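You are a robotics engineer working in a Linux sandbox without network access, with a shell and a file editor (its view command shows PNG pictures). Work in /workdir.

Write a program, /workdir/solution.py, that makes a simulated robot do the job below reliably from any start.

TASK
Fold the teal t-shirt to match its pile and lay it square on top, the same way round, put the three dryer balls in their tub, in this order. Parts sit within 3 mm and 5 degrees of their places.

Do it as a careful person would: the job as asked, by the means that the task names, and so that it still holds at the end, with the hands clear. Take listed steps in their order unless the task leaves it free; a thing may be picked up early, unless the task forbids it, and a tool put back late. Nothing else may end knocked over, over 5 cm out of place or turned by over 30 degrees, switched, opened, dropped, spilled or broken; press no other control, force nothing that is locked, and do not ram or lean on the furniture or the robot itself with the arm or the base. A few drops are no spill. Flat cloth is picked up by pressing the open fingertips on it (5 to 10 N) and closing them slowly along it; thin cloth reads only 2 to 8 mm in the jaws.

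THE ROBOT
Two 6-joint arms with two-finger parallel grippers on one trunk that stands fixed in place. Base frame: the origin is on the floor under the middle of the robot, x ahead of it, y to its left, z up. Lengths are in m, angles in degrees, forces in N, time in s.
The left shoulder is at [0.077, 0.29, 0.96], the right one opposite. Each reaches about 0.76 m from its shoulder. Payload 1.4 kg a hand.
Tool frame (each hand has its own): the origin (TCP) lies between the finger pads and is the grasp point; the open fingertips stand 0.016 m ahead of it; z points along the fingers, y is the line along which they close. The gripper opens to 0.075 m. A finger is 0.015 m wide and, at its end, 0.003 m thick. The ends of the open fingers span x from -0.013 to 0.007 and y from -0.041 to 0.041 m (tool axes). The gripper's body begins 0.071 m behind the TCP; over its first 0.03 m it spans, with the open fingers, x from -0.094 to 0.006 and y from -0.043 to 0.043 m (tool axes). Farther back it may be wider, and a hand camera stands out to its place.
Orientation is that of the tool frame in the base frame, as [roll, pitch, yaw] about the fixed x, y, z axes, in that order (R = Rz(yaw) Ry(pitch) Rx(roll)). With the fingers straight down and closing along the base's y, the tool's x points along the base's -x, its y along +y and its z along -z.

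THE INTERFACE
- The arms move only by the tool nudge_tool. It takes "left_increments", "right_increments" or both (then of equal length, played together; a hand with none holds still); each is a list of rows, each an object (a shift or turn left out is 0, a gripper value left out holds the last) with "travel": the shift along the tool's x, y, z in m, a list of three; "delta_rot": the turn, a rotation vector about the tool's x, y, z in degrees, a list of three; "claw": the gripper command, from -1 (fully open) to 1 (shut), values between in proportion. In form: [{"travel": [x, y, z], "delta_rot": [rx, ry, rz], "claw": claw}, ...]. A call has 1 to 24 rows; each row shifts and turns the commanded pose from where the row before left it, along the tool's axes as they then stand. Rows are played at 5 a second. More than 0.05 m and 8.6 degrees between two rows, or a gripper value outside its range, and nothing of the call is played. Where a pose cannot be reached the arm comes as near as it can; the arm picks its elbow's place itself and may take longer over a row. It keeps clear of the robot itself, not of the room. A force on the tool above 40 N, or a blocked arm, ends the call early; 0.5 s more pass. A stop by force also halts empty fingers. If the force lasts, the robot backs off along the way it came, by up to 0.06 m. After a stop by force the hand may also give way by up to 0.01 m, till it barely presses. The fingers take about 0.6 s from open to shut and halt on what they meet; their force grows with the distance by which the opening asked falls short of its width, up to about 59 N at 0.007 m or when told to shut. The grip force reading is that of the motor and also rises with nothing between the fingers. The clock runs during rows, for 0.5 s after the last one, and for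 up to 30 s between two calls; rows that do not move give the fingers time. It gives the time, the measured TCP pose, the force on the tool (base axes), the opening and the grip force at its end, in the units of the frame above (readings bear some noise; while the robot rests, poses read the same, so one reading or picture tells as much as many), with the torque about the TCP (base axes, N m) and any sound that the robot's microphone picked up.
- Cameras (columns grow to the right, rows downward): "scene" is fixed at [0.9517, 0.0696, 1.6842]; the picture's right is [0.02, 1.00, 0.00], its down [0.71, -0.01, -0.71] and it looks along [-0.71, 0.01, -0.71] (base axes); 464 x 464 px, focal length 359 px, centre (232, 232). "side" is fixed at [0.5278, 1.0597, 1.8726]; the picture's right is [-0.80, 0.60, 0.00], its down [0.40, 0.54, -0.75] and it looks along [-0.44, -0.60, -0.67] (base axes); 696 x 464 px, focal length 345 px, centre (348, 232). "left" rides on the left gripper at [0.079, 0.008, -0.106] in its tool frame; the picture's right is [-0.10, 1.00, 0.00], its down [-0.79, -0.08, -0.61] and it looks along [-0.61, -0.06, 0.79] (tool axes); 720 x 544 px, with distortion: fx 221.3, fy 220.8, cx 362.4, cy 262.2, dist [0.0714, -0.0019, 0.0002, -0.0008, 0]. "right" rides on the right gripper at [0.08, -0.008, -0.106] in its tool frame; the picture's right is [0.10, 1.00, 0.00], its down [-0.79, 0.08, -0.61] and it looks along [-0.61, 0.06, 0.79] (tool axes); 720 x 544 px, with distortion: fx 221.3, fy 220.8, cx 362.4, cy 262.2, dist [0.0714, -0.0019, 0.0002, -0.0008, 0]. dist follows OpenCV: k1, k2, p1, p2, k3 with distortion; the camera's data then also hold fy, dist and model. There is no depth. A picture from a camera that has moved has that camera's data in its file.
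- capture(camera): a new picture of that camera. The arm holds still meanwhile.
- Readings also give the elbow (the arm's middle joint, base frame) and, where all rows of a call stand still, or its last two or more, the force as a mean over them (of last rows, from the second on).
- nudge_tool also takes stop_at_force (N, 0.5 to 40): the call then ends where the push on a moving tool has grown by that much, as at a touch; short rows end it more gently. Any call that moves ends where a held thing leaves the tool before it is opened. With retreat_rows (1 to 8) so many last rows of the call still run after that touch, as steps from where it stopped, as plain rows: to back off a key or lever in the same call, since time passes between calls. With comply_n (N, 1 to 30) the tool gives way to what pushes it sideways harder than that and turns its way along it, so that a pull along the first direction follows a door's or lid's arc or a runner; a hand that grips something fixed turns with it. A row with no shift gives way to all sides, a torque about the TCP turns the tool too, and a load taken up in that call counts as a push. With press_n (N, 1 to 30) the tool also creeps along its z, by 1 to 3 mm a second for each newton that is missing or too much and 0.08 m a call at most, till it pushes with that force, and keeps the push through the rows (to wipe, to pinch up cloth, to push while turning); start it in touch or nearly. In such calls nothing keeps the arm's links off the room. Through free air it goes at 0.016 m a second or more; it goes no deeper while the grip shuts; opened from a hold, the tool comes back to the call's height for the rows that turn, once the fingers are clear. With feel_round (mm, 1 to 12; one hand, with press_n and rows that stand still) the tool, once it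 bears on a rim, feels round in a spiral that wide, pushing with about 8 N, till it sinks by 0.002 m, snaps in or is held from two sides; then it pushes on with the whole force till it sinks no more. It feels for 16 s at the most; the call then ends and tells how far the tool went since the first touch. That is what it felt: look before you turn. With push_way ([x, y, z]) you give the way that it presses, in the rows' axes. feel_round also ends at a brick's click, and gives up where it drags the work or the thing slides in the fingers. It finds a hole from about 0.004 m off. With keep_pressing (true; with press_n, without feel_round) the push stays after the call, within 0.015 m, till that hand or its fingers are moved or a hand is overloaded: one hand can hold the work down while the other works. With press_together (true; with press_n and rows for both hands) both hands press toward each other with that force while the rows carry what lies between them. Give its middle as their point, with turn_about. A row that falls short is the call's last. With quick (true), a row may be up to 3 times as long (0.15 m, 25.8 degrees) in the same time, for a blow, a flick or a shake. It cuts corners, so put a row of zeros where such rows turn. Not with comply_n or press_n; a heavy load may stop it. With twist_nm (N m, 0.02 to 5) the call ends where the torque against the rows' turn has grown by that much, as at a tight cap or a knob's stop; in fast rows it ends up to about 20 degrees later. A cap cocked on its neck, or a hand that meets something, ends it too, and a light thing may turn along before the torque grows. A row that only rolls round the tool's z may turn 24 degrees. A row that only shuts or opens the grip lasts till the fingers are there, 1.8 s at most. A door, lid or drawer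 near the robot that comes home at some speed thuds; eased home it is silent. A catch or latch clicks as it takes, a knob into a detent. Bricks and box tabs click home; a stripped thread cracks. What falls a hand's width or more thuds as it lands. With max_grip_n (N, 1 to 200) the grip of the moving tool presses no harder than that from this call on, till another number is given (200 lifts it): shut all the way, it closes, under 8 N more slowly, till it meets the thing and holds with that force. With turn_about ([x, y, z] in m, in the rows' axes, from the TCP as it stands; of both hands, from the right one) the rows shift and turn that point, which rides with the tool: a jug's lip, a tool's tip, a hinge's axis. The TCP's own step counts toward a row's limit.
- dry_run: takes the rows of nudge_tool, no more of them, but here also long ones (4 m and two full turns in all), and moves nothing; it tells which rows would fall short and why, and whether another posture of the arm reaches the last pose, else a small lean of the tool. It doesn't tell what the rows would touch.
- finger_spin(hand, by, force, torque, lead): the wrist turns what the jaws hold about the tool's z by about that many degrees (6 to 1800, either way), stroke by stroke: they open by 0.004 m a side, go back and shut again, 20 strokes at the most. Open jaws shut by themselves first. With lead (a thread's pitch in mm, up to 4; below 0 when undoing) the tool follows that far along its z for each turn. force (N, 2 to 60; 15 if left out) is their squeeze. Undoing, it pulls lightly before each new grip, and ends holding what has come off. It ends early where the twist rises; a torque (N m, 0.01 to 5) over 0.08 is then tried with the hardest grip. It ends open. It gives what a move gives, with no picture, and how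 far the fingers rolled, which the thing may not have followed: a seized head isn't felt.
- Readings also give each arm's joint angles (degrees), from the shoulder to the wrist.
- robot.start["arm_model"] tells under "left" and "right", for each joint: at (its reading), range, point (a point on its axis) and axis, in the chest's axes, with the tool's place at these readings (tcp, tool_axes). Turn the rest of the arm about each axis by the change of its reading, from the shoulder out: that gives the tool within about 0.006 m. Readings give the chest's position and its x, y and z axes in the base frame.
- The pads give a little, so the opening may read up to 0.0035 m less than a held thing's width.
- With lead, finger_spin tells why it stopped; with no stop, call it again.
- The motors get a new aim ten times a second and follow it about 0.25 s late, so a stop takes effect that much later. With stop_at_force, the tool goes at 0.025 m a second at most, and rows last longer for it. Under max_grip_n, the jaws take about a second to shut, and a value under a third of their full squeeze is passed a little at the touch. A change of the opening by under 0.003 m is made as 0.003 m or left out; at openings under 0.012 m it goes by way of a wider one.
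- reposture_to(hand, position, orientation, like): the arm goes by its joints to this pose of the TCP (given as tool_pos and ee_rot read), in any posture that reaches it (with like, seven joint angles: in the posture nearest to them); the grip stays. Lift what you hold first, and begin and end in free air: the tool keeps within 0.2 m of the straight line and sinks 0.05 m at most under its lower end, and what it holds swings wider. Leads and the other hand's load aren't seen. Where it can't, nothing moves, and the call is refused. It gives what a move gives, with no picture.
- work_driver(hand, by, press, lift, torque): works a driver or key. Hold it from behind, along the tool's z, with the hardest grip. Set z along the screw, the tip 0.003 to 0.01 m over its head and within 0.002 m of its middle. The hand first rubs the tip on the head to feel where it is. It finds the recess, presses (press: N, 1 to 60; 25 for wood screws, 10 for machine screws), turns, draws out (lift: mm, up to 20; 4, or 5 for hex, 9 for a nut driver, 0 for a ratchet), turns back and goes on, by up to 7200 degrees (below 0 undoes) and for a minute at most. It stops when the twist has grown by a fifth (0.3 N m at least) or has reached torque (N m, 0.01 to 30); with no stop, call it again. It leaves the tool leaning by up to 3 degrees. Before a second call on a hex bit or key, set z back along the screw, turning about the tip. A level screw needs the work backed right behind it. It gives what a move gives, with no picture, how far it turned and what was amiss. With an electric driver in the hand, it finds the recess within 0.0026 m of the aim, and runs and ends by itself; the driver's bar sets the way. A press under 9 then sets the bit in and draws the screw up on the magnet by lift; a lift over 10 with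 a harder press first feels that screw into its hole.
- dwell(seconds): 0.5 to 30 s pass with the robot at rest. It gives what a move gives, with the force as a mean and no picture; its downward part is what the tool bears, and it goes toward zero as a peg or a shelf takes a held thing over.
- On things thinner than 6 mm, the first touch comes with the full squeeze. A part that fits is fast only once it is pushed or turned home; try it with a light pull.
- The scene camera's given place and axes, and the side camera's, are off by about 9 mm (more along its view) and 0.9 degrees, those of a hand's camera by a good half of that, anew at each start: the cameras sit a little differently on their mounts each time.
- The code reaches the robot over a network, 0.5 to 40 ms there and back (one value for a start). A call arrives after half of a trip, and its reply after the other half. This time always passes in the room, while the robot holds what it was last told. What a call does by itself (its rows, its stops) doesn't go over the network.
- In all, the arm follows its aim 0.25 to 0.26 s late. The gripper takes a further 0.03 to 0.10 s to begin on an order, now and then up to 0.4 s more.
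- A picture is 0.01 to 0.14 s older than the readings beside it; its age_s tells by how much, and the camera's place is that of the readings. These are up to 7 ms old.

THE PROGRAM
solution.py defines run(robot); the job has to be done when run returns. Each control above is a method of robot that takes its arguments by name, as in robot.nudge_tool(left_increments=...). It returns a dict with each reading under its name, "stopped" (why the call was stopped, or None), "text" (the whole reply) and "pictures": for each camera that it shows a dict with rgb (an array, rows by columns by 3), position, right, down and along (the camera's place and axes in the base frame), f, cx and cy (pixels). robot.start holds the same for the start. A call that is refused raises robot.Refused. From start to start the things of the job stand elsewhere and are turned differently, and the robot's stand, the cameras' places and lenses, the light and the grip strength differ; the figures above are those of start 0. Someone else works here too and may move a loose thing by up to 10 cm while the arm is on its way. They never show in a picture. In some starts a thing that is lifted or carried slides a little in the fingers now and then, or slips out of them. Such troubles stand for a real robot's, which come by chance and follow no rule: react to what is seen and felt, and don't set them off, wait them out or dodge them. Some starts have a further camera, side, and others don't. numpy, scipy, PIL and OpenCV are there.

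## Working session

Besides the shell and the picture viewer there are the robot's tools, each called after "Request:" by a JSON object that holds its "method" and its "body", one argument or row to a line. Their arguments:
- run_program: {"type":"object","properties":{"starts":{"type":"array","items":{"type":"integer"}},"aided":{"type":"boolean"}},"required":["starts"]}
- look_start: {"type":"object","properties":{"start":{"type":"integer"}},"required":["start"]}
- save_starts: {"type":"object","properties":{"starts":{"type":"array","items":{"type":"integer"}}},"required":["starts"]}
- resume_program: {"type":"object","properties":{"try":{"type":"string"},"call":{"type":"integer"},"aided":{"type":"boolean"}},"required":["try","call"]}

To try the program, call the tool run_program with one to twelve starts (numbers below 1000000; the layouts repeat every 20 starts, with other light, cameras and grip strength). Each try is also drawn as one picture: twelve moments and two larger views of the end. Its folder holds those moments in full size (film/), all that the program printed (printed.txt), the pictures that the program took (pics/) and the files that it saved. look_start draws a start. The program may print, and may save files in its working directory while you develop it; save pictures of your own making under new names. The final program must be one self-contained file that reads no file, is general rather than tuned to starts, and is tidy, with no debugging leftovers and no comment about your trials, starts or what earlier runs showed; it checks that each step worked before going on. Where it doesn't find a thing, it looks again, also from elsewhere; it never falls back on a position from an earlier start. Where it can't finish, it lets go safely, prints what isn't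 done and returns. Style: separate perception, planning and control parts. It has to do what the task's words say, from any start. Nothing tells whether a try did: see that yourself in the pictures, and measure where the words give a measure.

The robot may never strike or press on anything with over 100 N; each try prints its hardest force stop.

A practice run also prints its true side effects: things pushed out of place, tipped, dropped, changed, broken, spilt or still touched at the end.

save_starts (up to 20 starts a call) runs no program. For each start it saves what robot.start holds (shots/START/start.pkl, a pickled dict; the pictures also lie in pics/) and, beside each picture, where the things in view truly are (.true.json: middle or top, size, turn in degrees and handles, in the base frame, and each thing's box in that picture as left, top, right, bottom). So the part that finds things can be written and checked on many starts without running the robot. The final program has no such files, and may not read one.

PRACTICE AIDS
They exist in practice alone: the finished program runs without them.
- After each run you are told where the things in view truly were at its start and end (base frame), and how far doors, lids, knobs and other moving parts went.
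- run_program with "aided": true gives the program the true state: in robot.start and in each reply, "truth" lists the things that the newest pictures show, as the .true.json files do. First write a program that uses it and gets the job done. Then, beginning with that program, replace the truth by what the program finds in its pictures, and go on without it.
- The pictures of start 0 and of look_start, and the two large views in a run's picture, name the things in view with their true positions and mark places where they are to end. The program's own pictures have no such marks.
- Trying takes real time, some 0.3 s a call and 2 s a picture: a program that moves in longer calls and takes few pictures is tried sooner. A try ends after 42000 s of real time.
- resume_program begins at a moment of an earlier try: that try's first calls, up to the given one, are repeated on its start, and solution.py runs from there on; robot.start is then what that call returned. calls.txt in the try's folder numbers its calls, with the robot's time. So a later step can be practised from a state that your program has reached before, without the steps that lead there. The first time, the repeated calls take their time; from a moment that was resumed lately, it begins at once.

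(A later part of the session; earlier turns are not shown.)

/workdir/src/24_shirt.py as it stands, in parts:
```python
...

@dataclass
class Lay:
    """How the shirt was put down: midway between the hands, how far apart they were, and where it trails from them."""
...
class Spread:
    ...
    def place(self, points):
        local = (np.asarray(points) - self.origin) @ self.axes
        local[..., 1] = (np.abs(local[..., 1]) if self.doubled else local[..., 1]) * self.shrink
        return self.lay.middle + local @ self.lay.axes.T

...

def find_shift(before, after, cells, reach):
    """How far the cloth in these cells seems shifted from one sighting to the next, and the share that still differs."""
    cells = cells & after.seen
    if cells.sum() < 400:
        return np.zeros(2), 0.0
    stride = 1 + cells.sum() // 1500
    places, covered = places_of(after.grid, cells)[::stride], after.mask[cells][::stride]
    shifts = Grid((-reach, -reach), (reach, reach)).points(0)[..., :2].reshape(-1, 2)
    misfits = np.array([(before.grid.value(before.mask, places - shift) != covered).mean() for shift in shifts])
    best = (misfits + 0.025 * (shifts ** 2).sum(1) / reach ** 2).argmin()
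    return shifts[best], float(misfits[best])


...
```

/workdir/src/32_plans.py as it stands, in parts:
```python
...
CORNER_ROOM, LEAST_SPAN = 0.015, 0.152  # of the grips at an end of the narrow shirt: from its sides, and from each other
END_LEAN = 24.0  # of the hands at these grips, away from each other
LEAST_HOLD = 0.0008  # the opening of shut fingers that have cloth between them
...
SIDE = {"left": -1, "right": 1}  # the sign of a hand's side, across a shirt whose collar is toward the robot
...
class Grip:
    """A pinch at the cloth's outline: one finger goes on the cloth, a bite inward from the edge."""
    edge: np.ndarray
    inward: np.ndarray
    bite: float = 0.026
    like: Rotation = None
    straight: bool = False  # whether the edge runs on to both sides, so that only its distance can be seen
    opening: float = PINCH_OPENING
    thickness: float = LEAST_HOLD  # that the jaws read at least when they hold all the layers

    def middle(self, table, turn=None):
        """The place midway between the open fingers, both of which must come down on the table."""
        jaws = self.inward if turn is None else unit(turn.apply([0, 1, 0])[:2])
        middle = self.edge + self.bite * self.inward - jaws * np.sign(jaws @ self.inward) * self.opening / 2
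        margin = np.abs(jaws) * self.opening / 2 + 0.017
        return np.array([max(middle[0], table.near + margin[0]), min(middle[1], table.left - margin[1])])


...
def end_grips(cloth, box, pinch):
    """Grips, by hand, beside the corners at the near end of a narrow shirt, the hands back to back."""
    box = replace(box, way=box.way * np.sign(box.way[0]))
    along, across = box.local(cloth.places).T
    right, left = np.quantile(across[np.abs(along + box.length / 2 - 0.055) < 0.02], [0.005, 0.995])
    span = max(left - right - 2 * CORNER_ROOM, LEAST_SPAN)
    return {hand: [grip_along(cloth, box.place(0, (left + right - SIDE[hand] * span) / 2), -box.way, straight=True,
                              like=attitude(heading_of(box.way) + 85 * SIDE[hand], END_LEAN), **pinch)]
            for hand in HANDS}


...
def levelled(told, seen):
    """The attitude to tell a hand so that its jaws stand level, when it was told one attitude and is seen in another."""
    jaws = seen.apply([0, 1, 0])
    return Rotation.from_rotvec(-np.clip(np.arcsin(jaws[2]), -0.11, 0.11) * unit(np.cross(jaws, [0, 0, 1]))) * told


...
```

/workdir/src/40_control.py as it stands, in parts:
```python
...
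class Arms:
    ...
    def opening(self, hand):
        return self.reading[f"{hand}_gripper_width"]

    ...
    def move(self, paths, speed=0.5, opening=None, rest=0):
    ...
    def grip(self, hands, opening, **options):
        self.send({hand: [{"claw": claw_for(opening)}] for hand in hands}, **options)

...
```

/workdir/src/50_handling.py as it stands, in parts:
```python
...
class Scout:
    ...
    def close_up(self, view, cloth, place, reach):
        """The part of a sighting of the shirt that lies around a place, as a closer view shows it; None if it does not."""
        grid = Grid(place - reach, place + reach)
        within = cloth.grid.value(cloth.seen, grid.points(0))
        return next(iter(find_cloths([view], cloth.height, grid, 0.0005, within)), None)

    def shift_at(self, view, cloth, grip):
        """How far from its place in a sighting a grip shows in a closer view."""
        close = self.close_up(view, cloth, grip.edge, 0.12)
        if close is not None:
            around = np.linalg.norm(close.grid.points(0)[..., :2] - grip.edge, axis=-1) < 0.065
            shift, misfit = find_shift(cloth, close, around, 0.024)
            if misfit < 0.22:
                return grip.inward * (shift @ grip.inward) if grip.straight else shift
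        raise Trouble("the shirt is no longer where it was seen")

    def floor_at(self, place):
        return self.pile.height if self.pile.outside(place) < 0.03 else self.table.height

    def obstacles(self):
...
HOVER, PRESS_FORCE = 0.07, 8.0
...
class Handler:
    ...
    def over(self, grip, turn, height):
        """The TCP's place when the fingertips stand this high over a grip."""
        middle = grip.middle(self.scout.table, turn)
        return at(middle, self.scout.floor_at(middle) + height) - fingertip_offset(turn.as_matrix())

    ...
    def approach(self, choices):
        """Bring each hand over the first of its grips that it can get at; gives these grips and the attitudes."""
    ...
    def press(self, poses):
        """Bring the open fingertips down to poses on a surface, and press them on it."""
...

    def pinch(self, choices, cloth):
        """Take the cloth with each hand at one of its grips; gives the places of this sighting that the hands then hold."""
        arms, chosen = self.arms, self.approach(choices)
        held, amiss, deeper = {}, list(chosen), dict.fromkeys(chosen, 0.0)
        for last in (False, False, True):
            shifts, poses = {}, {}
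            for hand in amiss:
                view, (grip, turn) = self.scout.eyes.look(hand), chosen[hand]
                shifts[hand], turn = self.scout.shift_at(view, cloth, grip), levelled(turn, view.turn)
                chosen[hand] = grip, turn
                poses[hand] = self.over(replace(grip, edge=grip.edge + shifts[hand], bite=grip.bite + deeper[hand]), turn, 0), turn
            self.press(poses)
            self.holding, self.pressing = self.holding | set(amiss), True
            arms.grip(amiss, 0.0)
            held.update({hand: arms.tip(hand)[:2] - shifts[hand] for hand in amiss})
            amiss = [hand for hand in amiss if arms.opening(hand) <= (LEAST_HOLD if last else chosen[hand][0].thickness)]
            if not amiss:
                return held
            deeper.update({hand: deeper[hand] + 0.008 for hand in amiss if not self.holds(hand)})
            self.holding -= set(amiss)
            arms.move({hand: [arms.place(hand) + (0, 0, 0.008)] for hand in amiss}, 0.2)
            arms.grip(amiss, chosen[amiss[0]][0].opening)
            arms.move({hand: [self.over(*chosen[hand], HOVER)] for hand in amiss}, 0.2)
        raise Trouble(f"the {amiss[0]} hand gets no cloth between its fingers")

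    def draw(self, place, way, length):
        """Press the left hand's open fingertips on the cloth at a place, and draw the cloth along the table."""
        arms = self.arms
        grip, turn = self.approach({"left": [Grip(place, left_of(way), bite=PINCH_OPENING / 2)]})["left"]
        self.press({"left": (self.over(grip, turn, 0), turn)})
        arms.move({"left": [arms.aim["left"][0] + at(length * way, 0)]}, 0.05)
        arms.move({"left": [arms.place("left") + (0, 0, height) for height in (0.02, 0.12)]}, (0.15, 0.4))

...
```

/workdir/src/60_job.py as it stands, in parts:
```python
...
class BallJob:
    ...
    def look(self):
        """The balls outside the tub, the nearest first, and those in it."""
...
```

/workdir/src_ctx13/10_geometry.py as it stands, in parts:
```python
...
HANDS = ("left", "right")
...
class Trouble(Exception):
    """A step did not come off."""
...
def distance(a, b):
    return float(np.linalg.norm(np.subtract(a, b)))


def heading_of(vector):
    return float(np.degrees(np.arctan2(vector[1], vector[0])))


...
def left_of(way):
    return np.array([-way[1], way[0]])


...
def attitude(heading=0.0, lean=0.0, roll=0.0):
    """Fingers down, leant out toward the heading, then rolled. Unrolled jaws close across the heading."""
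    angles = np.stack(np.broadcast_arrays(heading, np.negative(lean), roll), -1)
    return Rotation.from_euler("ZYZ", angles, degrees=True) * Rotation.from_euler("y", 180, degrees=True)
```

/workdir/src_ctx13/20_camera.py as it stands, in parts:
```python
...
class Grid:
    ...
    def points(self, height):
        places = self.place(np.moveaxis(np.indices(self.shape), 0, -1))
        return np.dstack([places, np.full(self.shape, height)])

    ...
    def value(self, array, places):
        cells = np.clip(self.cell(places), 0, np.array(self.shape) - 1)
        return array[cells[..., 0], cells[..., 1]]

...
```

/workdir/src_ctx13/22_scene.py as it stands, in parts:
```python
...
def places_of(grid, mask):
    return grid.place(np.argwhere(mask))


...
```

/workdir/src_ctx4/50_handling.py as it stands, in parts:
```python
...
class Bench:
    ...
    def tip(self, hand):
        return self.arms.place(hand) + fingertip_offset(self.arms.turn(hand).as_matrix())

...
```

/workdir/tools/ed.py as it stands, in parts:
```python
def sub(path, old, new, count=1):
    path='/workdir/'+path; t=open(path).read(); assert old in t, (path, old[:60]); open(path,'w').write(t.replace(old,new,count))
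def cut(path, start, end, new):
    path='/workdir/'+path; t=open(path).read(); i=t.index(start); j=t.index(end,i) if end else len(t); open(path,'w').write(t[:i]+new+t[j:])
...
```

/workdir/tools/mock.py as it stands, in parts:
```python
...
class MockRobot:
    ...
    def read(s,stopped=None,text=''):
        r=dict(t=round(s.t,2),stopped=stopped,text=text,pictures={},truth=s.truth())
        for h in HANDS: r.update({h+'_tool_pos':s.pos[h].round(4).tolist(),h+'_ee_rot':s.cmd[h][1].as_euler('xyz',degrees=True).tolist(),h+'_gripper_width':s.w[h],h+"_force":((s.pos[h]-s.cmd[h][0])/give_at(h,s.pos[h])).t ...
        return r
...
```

View /workdir/view/a.png

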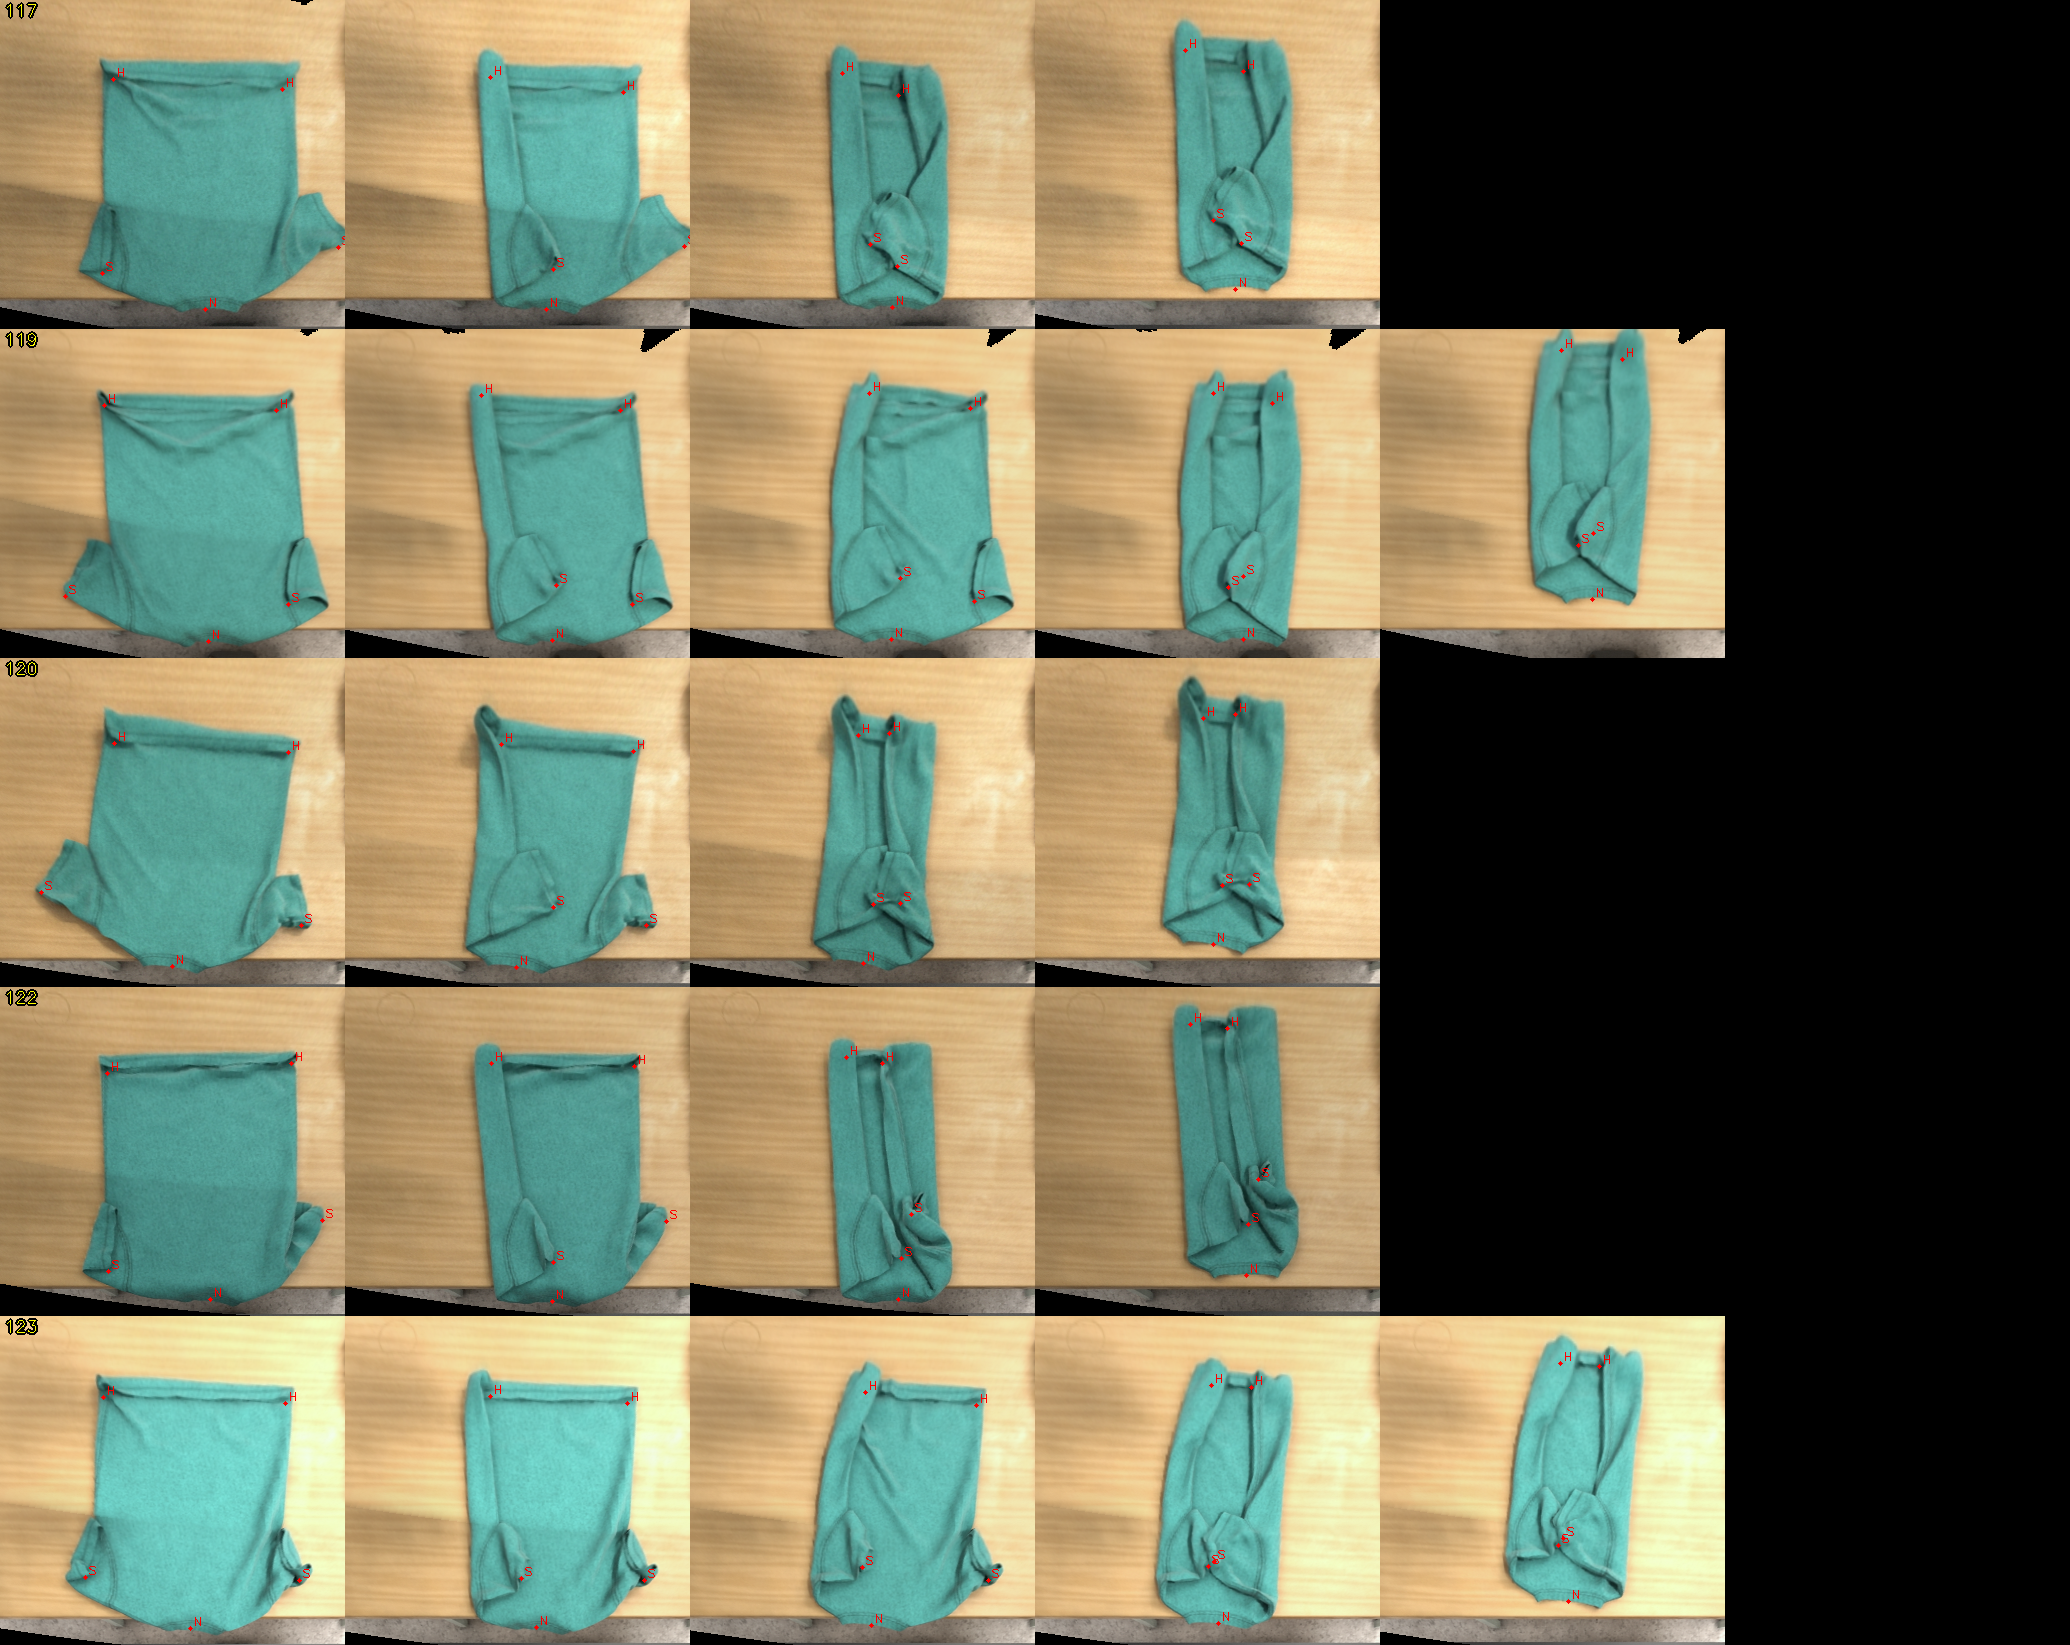

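```bash
cd /workdir && python tools/tops.py view/a.png 6 0.8 spread_out,measure runs/022_start11[2-68] runs/022_start12[0-3]; for n in 113 114 116 118; do echo "-- $n"; grep -E '==|held|hung|spread |PRINT|let go' runs/022_start$n/notes.txt | cut -c1-250; done
```

```text
-- 113
17 t=14 == open_up min 1 ([[358, 225, 742], [434, 243, 741], [456, 122, 741], [378, 293, 743], [530, 167, 741]], 0.868)
31 t=28   held {'left': [0.354, 0.286]} [(0.0029, 2, 60)] ([[358, 224, 742], [433, 243, 742], [456, 122, 741], [372, 298, 741], [531, 169, 742]], 0.867)
41 t=38   let go ([[354, 324, 742], [391, 93, 744], [378, 151, 741], [384, 525, 741], [404, 339, 745]], 0.792)
48 t=45   held {'left': [0.389, 0.115]} [(0.0026, 3, 0)] ([[353, 323, 742], [390, 106, 743], [379, 150, 741], [384, 525, 741], [404, 337, 746]], 0.791)
74 t=59   held {'right': [0.252, 0.068]} [(0.0019, 18, -23)] ([[297, 263, 751], [408, 530, 762], [446, 209, 742], [249, 60, 741], [438, 111, 750]], 0.785)
88 t=65   hung [0.36, 0.56, 0.34, 0.355, 0.09, None] [0.557, {'left': 18.459, 'right': -3.857}] ([[348, 238, 1131], [369, 559, 1159], [407, 395, 843], [370, -1, 1148], [397, 132, 940]], 1.174)
97 t=74   let go ([[579, 248, 746], [575, 555, 762], [299, 396, 741], [582, 25, 751], [385, 132, 742]], 0.766)
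97 t=74 == spread_out min 41 ([[579, 248, 746], [575, 555, 762], [299, 396, 741], [582, 25, 751], [385, 132, 742]], 0.766)
104 t=80   spread Spread(ov 0.880 dbl 0 o [0.05, 0.182] hd 41 shr 0.88) print 51.8
113 t=89   held {'left': [0.317, 0.319], 'right': [0.553, 0.05]} [(0.0022, 1, -75), (0.0026, 39, 1)] ([[580, 244, 746], [563, 552, 762], [284, 388, 742], [584, 23, 755], [392, 128, 742]], 0.766)
123 t=94   hung [0.412, 0.39, 0.31, 0.455, 0.09, 0.4] [0.401, {'left': -118.3, 'right': -42.709}] ([[391, 154, 799], [372, 462, 816], [305, 475, 1171], [378, 33, 1141], [321, 255, 1235]], 1.253)
132 t=103   let go ([[294, 101, 742], [293, 422, 750], [634, 498, 754], [657, -17, 745], [621, 239, 751]], 0.781)
132 t=103 == spread_out min 56 ([[294, 101, 742], [293, 422, 750], [634, 498, 754], [657, -17, 745], [621, 239, 751]], 0.781)
139 t=110   spread Spread(ov 0.929 dbl 1 o [0.004, 0.403] hd 180 shr 1.01) print 0.0
139 t=110 PRINT starting over: the shirt would come to lie front up
-- 114
17 t=14 == open_up min 1 ([[452, 133, 742], [422, 177, 742], [433, 309, 741], [503, 187, 745], [446, 230, 803]], 0.86)
30 t=26   held {'left': [0.418, 0.308]} [(0.0023, 1, 8)] ([[452, 133, 742], [422, 177, 742], [436, 316, 745], [503, 187, 746], [447, 238, 795]], 0.855)
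40 t=36   let go ([[249, 58, 742], [329, 186, 751], [427, 533, 747], [410, 41, 747], [402, 290, 742]], 0.782)
47 t=44   held {'left': [0.258, 0.057]} [(0.0025, 0, -45)] ([[242, 52, 745], [326, 181, 751], [426, 533, 748], [410, 41, 747], [402, 290, 742]], 0.779)
59 t=58   held {'right': [0.46, 0.083]} [(0.002, 26, 15)] ([[398, 525, 764], [344, 254, 792], [400, 173, 741], [400, 229, 782], [380, 122, 766]], 0.8)
71 t=63   hung [0.36, 0.56, 0.34, 0.355, 0.09, None] [0.493, {'left': -51.255, 'right': 8.831}] ([[341, 524, 1146], [364, 393, 876], [392, 48, 993], [323, 332, 933], [326, 92, 1089]], 1.164)
80 t=73   let go ([[557, 519, 755], [326, 398, 742], [458, 36, 745], [352, 327, 754], [512, 102, 753]], 0.772)
80 t=73 == spread_out min 40 ([[557, 519, 755], [326, 398, 742], [458, 36, 745], [352, 327, 754], [512, 102, 753]], 0.772)
87 t=79   spread Spread(ov 0.865 dbl 1 o [0.017, 0.263] hd 126 shr 0.95) print 0.0
98 t=89   held {'left': [0.582, 0.544], 'right': [0.47, 0.049]} [(0.002, 35, -8), (0.0022, 24, -22)] ([[566, 531, 751], [326, 398, 742], [464, 51, 749], [353, 326, 754], [518, 102, 752]], 0.769)
110 t=95   hung [0.36, 0.56, 0.34, 0.355, 0.09, None] [0.547, {'left': 4.592, 'right': -9.424}] ([[334, 538, 1155], [366, 327, 919], [347, 3, 1161], [326, 270, 974], [391, 96, 1112]], 1.165)
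119 t=104   let go ([[541, 549, 758], [346, 319, 742], [563, 3, 754], [396, 267, 755], [570, 98, 742]], 0.777)
119 t=104 == spread_out min 56 ([[541, 549, 758], [346, 319, 742], [563, 3, 754], [396, 267, 755], [570, 98, 742]], 0.777)
126 t=110   spread Spread(ov 0.764 dbl 1 o [0.009, 0.213] hd -137 shr 0.85) print 0.0
137 t=120   held {'left': [0.565, 0.554], 'right': [0.581, 0.003]} [(0.0025, 28, 7), (0.002, 41, -7)] ([[556, 543, 764], [348, 317, 742], [567, 10, 746], [404, 267, 755], [575, 94, 741]], 0.776)
147 t=126   hung [0.36, 0.56, 0.34, 0.355, 0.09, None] [0.565, {'left': 5.426, 'right': -9.029}] ([[346, 548, 1174], [351, 326, 942], [343, -5, 1163], [314, 278, 999], [381, 99, 1117]], 1.174)
156 t=135   let go ([[553, 561, 764], [365, 329, 742], [552, 9, 746], [407, 278, 753], [571, 105, 742]], 0.777)
-- 116
15 t=12 == open_up min 1 ([[408, 287, 742], [438, 243, 742], [427, 111, 741], [357, 233, 745], [414, 190, 803]], 0.86)
28 t=24   held {'left': [0.448, 0.108]} [(0.002, 4, 0)] ([[408, 287, 742], [438, 243, 742], [434, 99, 747], [357, 233, 746], [412, 183, 795]], 0.855)
37 t=33   let go ([[355, 29, 751], [369, 171, 789], [379, 546, 749], [260, 169, 741], [328, 286, 757]], 0.811)
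44 t=40   held {'left': [0.367, 0.042]} [(0.0024, 0, -15)] ([[348, 38, 748], [371, 169, 789], [379, 546, 750], [260, 169, 741], [328, 286, 756]], 0.811)
56 t=54   held {'right': [0.345, 0.052]} [(0.002, 5, -8)] ([[381, 538, 769], [408, 228, 803], [338, 120, 741], [357, 279, 749], [390, 123, 742]], 0.803)
68 t=59   hung [0.36, 0.56, 0.34, 0.355, 0.09, None] [0.53, {'left': -7.861, 'right': -0.291}] ([[337, 554, 1165], [307, 281, 1142], [336, 26, 1031], [389, 318, 921], [378, 85, 1067]], 1.181)
77 t=68   let go ([[596, 565, 746], [325, 378, 742], [450, 25, 748], [387, 331, 745], [515, 87, 742]], 0.764)
77 t=68 == spread_out min 38 ([[596, 565, 746], [325, 378, 742], [450, 25, 748], [387, 331, 745], [515, 87, 742]], 0.764)
84 t=73   spread Spread(ov 0.896 dbl 1 o [0.031, 0.246] hd 124 shr 0.87) print 42.5
96 t=84   held {'left': [0.444, 0.183], 'right': [0.59, 0.035]} [(0.0031, 4, -67), (0.002, 44, 9)] ([[592, 560, 747], [322, 372, 742], [459, 17, 745], [382, 325, 744], [525, 83, 742]], 0.761)
104 t=89   hung [0.447, 0.27, 0.31, 0.455, 0.09, 0.4] [0.217, {'left': -114.434, 'right': -38.622}] ([[410, 458, 870], [268, 399, 1066], [309, 262, 1157], [273, 374, 1133], [332, 264, 1236]], 1.267)
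113 t=98   let go ([[401, 435, 742], [483, 313, 776], [571, 240, 757], [556, 299, 756], [651, 244, 753]], 0.794)
113 t=98 == spread_out min 55 ([[401, 435, 742], [483, 313, 776], [571, 240, 757], [556, 299, 756], [651, 244, 753]], 0.794)
120 t=104   spread Spread(ov 0.473 dbl 1 o [0.039, 0.309] hd 115 shr 0.85) print 0.0
120 t=104 PRINT starting over: the shirt does not come open
-- 118
16 t=12 == open_up min 1 ([[408, 287, 742], [438, 243, 742], [427, 111, 741], [357, 233, 745], [414, 190, 803]], 0.86)
29 t=24   held {'left': [0.452, 0.108]} [(0.002, 4, 0)] ([[408, 287, 742], [438, 243, 742], [430, 101, 747], [357, 233, 745], [412, 185, 797]], 0.856)
38 t=34   let go ([[360, 10, 742], [362, 165, 794], [381, 535, 755], [263, 124, 742], [354, 274, 768]], 0.801)
45 t=41   held {'left': [0.375, -0.001]} [(0.0021, 4, -23)] ([[367, 19, 743], [360, 164, 793], [381, 534, 755], [263, 124, 742], [354, 273, 768]], 0.801)
58 t=54   held {'right': [0.419, -0.004]} [(0.0029, 6, 15)] ([[403, 534, 763], [306, 227, 741], [427, 37, 741], [335, 235, 754], [405, 50, 761]], 0.791)
68 t=59   hung [0.36, 0.56, 0.34, 0.355, 0.09, None] [0.57, {'left': -23.373, 'right': 14.277}] ([[361, 551, 1159], [367, 309, 929], [385, 18, 1175], [371, 242, 962], [360, 60, 1172]], 1.188)
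77 t=67   let go ([[577, 544, 745], [371, 308, 742], [623, 16, 748], [407, 240, 742], [592, 62, 771]], 0.773)
77 t=67 == spread_out min 39 ([[577, 544, 745], [371, 308, 742], [623, 16, 748], [407, 240, 742], [592, 62, 771]], 0.773)
84 t=73   spread Spread(ov 0.791 dbl 1 o [0.009, 0.218] hd 133 shr 0.85) print 26.8
95 t=82   held {'left': [0.406, 0.277], 'right': [0.586, -0.005]} [(0.0023, 2, -52), (0.0023, 40, -8)] ([[582, 537, 745], [373, 297, 751], [628, 18, 748], [406, 238, 742], [589, 52, 762]], 0.77)
107 t=88   hung [0.412, 0.39, 0.31, 0.455, 0.09, 0.4] [0.399, {'left': -85.65, 'right': -41.344}] ([[336, 480, 887], [328, 467, 1197], [347, 74, 1187], [369, 139, 796], [321, 68, 1068]], 1.237)
116 t=98   let go ([[368, 449, 742], [677, 444, 755], [667, 48, 763], [293, 86, 744], [567, 7, 742]], 0.777)
116 t=98 == spread_out min 56 ([[368, 449, 742], [677, 444, 755], [667, 48, 763], [293, 86, 744], [567, 7, 742]], 0.777)
123 t=104   spread Spread(ov 0.930 dbl 1 o [0.172, 0.219] hd 91 shr 0.95) print 0.0
123 t=104 PRINT starting over: the shirt does not come open
```

View /workdir/view/a.png

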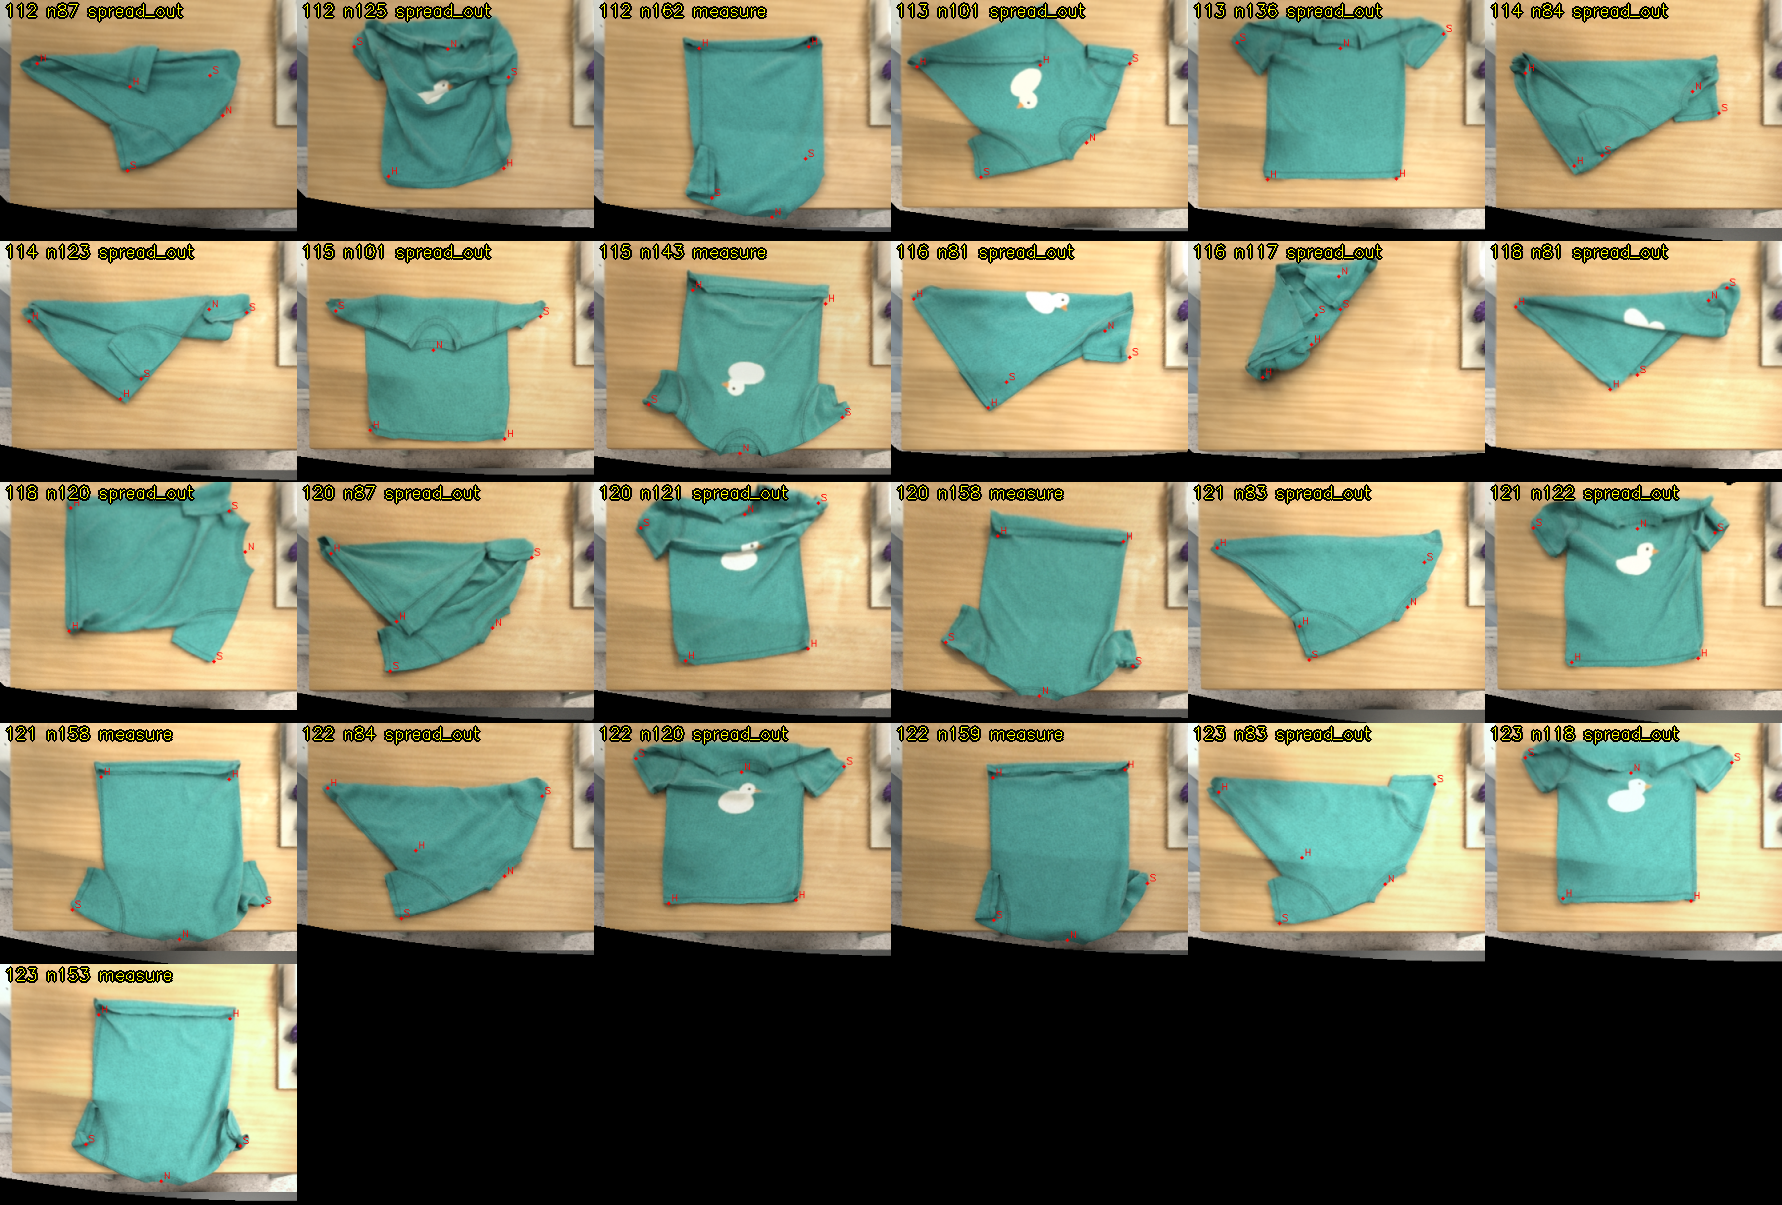

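```bash
cd /workdir && cat > /tmp/hs.py <<'EOF'
import glob,re,ast,numpy as np
for d in sorted(glob.glob('/workdir/runs/02[12]_start*')):
    T=open(d+'/notes.txt').read()
    if '== stack' not in T: continue
    S=T[T.index('== fold_across'):T.index('== stack')].split('\n'); P=lambda l:np.array(ast.literal_eval(l[l.rindex('([['):])[0])[:,:2]
    hd=np.radians(float(re.search(r'hd (\S+)',[l for l in S if 'strip Box' in l][0])[1])); w=-np.array([np.cos(hd),np.sin(hd)]); A=np.array([w,(-w[1],w[0])]).T
    a,b=P(S[0]),P([l for l in S if 'let go' in l][-1]); D=(b-a)@A
    print(d[-3:],re.findall(r"SKEW_BIAS': ([\d.]+)",T),'hem moved',D[:2].mean(0).round(),'neck',D[4].round(),re.findall(r"'skew': (\S+)}",'\n'.join(S)),[l.split('held')[1].split('}')[0] for l in S if 'held {' in l],[l.split('closer')[1].split('slant')[0] for l in S if 'closer' in l][:2])
EOF
python /tmp/hs.py
```

```text
101 [] hem moved [-154.   39.] neck [332.   0.] [] [" {'left': [0.297, 0.286], 'right': [0.275, 0.153]"] [' [0.276, 0.288] [-6.0, -0.0] ', ' [0.252, 0.134] [-2.0, -0.0] ']
103 [] hem moved [-125.  -14.] neck [308.  -1.] [] [" {'left': [0.272, 0.267], 'right': [0.285, 0.125]"] [' [0.252, 0.27] [-2.0, -0.0] ', ' [0.264, 0.108] [-7.0, -0.0] ']
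104 [] hem moved [-157.    4.] neck [286.  -6.] [] [" {'left': [0.291, 0.225], 'right': [0.27, 0.092]"] [' [0.266, 0.23] [-4.0, 0.0] ', ' [0.252, 0.074] [10.0, -0.0] ']
105 [] hem moved [-133.   15.] neck [298. -24.] [] [" {'left': [0.279, 0.278], 'right': [0.275, 0.13]"] [' [0.26, 0.278] [-5.0, -0.0] ', ' [0.256, 0.11] [-1.0, -0.0] ']
106 [] hem moved [-116.   34.] neck [342.   1.] [] [" {'left': [0.294, 0.26], 'right': [0.277, 0.131]"] [' [0.276, 0.262] [-8.0, -1.0] ', ' [0.26, 0.11] [5.0, 0.0] ']
107 [] hem moved [-113.   25.] neck [300.  10.] [] [" {'left': [0.279, 0.258], 'right': [0.286, 0.099]"] [' [0.26, 0.248] [-0.0, -0.0] ', ' [0.278, 0.092] [-2.0, -0.0] ']
109 [] hem moved [-132.   -4.] neck [322.  -9.] [] [" {'left': [0.288, 0.31], 'right': [0.309, 0.166]"] [' [0.272, 0.31] [-5.0, 0.0] ', ' [0.286, 0.142] [-6.0, 0.0] ']
110 [] hem moved [-137.   -2.] neck [285.   6.] [] [" {'left': [0.284, 0.275], 'right': [0.293, 0.138]"] [' [0.27, 0.276] [-0.0, -0.0] ', ' [0.272, 0.12] [-6.0, -0.0] ']
111 [] hem moved [-106.   12.] neck [312.   3.] [] [" {'left': [0.274, 0.283], 'right': [0.277, 0.133]"] [' [0.256, 0.286] [-6.0, -0.0] ', ' [0.258, 0.118] [-11.0, -0.0] ']
117 ['0.008'] hem moved [-92.  11.] neck [355.  -6.] ['0.002'] [" {'left': [0.279, 0.278], 'right': [0.276, 0.136]"] [' [0.256, 0.28] [-8.0, -0.0] ', ' [0.26, 0.118] [-6.0, -0.0] ']
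119 ['0.008'] hem moved [-137.  -10.] neck [338.  26.] ['0.023'] [" {'left': [0.315, 0.268], 'right': [0.287, 0.121]"] [' [0.294, 0.27] [-10.0, 0.0] ', ' [0.266, 0.114] [-5.0, 0.0] ']
120 ['0.0'] hem moved [-100.   14.] neck [294.  -6.] ['0.0'] [" {'left': [0.292, 0.314], 'right': [0.27, 0.142]"] [' [0.27, 0.314] [-2.0, 0.0] ', ' [0.26, 0.134] [-1.0, 0.0] ']
121 ['0.008'] hem moved [-110.   -7.] neck [354.  11.] ['0.006'] [" {'left': [0.286, 0.272], 'right': [0.269, 0.125]"] [' [0.254, 0.276] [-8.0, -0.0] ', ' [0.25, 0.11] [0.0, 0.0] ']
122 ['0.0'] hem moved [-120.   12.] neck [362.   1.] ['-0.0'] [" {'left': [0.281, 0.265], 'right': [0.277, 0.107]"] [' [0.258, 0.266] [-4.0, -0.0] ', ' [0.272, 0.1] [-0.0, -0.0] ']
123 ['0.008'] hem moved [-106.    8.] neck [307.  -0.] ['0.012'] [" {'left': [0.301, 0.314], 'right': [0.277, 0.159]"] [' [0.282, 0.316] [-4.0, 0.0] ', ' [0.252, 0.14] [-6.0, 1.0] ']
```

```bash
cd /workdir && cp -r src src_ctx14 && cat tools/ed.py && python - <<'EOF'
exec(open('/workdir/tools/ed.py').read())
sub(S2 if 'S2' in globals() else 'src/24_shirt.py','''def find_shift(before, after, cells, reach):
    """How far the cloth in these cells seems shifted from one sighting to the next, and the share that still differs."""
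    cells = cells & after.seen
    if cells.sum() < 400:
        return np.zeros(2), 0.0
    stride = 1 + cells.sum() // 1500
    places, covered = places_of(after.grid, cells)[::stride], after.mask[cells][::stride]
''','''def find_side(cloth, place, inward, outward):
    """How far along outward the cloth's side lies from a place at its end, close by the corner; None if not in sight."""
    rim = cloth.rim
    rim = rim[cloth.grid.value(cloth.seen, rim + 0.008 * outward)] - place
    side = rim[(np.abs(rim @ inward - 0.03) < 0.012) & (np.abs(rim @ outward) < 0.055)] @ outward
    return float(np.median(side)) if len(side) > 5 else None


def find_shift(before, after, cells, reach, known=0.0):
    """How far the cloth in these cells seems shifted between two sightings beyond what is known, and the share that still differs."""
    cells = cells & after.seen
    if cells.sum() < 400:
        return np.zeros(2), 0.0
    stride = 1 + cells.sum() // 1500
    places, covered = places_of(after.grid, cells)[::stride] - known, after.mask[cells][::stride]
''')
sub('src/32_plans.py','''    straight: bool = False  # whether the edge runs on to both sides, so that only its distance can be seen
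''','''    outward: np.ndarray = None  # toward the side of the cloth, for a grip beside a corner
''')
sub('src/32_plans.py','''-box.way, straight=True,
                              like=attitude(heading_of(box.way) + 85 * SIDE[hand], END_LEAN), **pinch)]''','''-box.way,
                              outward=-SIDE[hand] * left_of(box.way), like=attitude(heading_of(box.way) + 85 * SIDE[hand], END_LEAN),
                              **pinch)]''')
sub('src/32_plans.py','''@dataclass
class EndHold:''','''def keep_apart(grips, shifts, hands):
    """The shifts of grips beside two corners, those of these hands changed so that the grips lie the least span apart."""
    if grips[hands[0]].outward is None:
        return shifts
    lack = max(LEAST_SPAN - distance(*(grips[hand].edge + shifts[hand] for hand in HANDS)), 0)
    return {**shifts, **{hand: shifts[hand] + lack / len(hands) * grips[hand].outward for hand in hands}}


@dataclass
class EndHold:''')
cut('src/50_handling.py','    def shift_at(self','    def floor_at(','''    def shift_at(self, view, cloth, grip):
        """How far from its place in a sighting a grip shows in a closer view."""
        close = self.close_up(view, cloth, grip.edge, 0.12)
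        if close is not None:
            side = None if grip.outward is None else find_side(close, grip.edge, grip.inward, grip.outward)
            known = 0.0 if side is None else min(side - CORNER_ROOM, 0.02) * grip.outward
            around = np.linalg.norm(close.grid.points(0)[..., :2] - grip.edge - known, axis=-1) < 0.065
            shift, misfit = find_shift(cloth, close, around, 0.024, known)
            if misfit < 0.22:
                return shift if side is None else known + grip.inward * (shift @ grip.inward)
        raise Trouble("the shirt is no longer where it was seen")

''')
cut('src/50_handling.py','    def pinch(self','    def draw(self','''    def pinch(self, choices, cloth):
        """Take the cloth with each hand at one of its grips; gives how far these lay from their places in this sighting."""
        arms, (grips, turns) = self.arms, self.approach(choices)
        shifts, amiss = {}, list(grips)
        for last in (False, False, True):
            for hand in amiss:
                view = self.scout.eyes.look(hand)
                shifts[hand], turns[hand] = self.scout.shift_at(view, cloth, grips[hand]), levelled(turns[hand], view.turn)
            shifts = keep_apart(grips, shifts, amiss)
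            self.press({hand: (self.over(replace(grips[hand], edge=grips[hand].edge + shifts[hand]), turns[hand], 0), turns[hand])
                        for hand in amiss})
            self.holding, self.pressing = self.holding | set(amiss), True
            arms.grip(amiss, 0.0)
            amiss = [hand for hand in amiss if arms.opening(hand) <= (LEAST_HOLD if last else grips[hand].thickness)]
            if not amiss:
                return {hand: Hold(grips[hand].edge + shifts[hand], arms.tip(hand)[:2] - shifts[hand]) for hand in grips}
            self.holding -= set(amiss)
            arms.move({hand: [arms.place(hand) + (0, 0, 0.008)] for hand in amiss}, 0.2)
            arms.grip(amiss, grips[amiss[0]].opening)
            arms.move({hand: [self.over(grips[hand], turns[hand], HOVER)] for hand in amiss}, 0.2)
            grips.update({hand: replace(grips[hand], bite=grips[hand].bite + 0.007) for hand in amiss})
        raise Trouble(f"the {amiss[0]} hand gets no cloth between its fingers")

''')
EOF
grep -n "pinch(\|approach(" src/*.py tools/harness.py exp/c2.py; cat exp/c2.py | head -5; cat tools/build.py
```

```text
def sub(path, old, new, count=1):
    path='/workdir/'+path; t=open(path).read(); assert old in t, (path, old[:60]); open(path,'w').write(t.replace(old,new,count))
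def cut(path, start, end, new):
    path='/workdir/'+path; t=open(path).read(); i=t.index(start); j=t.index(end,i) if end else len(t); open(path,'w').write(t[:i]+new+t[j:])
G,K,S,T,M,P,C,H,J=['src/'+n+'.py' for n in '10_geometry 20_camera 22_scene 24_shirt 30_motion 32_plans 40_control 50_handling 60_job'.split()]
src/50_handling.py:199:    def approach(self, choices):
src/50_handling.py:227:    def pinch(self, choices, cloth):
src/50_handling.py:229:        arms, (grips, turns) = self.arms, self.approach(choices)
src/50_handling.py:253:        grip, turn = self.approach({"left": [Grip(place, left_of(way), bite=PINCH_OPENING / 2)]})["left"]
src/50_handling.py:330:        held = np.mean(list(self.pinch(grips, cloth).values()), axis=0)
src/60_job.py:63:                held = handler.pinch({"left": grips}, cloth)["left"]
src/60_job.py:79:        handler.pinch({"right": grips[:1]}, cloth)
src/60_job.py:94:        handler.pinch({"right": grips}, cloth)
src/60_job.py:107:                self.handler.pinch(grips, cloth)
src/60_job.py:165:        held = handler.pinch({"left": [sleeve_grip(cloth, body, side)]}, cloth)["left"]
src/60_job.py:180:            held = handler.pinch({"left": hem_grips(cloth, body, 1), "right": [sleeve_grip(cloth, body, 1)]}, cloth)
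src/60_job.py:198:        handler.pinch({"left": hem_grips(cloth, body, side)}, cloth)
_run=run
VARIANTS=globals().get('VARIANTS',lambda n:{})
def rnd(x):
    if isinstance(x,dict): return {k:rnd(v) for k,v in x.items()}
    if isinstance(x,Box): return 'Box(%s hd %.1f L %.3f W %.3f)'%(rnd(x.middle),heading_of(x.way),x.length,x.width)
"""build.py [exp file]: src/*.py (+ dev harness + experiment) -> solution.py"""
import sys,glob
t=''.join(open(f).read() for f in sorted(glob.glob('/workdir/src/*.py')))
if len(sys.argv)>1:
    t+='\n\n'+open('/workdir/tools/harness.py').read()
    for f in sys.argv[1:]: t+='\n\n'+open(f).read()
open('/workdir/solution.py','w').write(t); compile(t,'solution.py','exec'); print(len(t.split('\n')),'lines')
```

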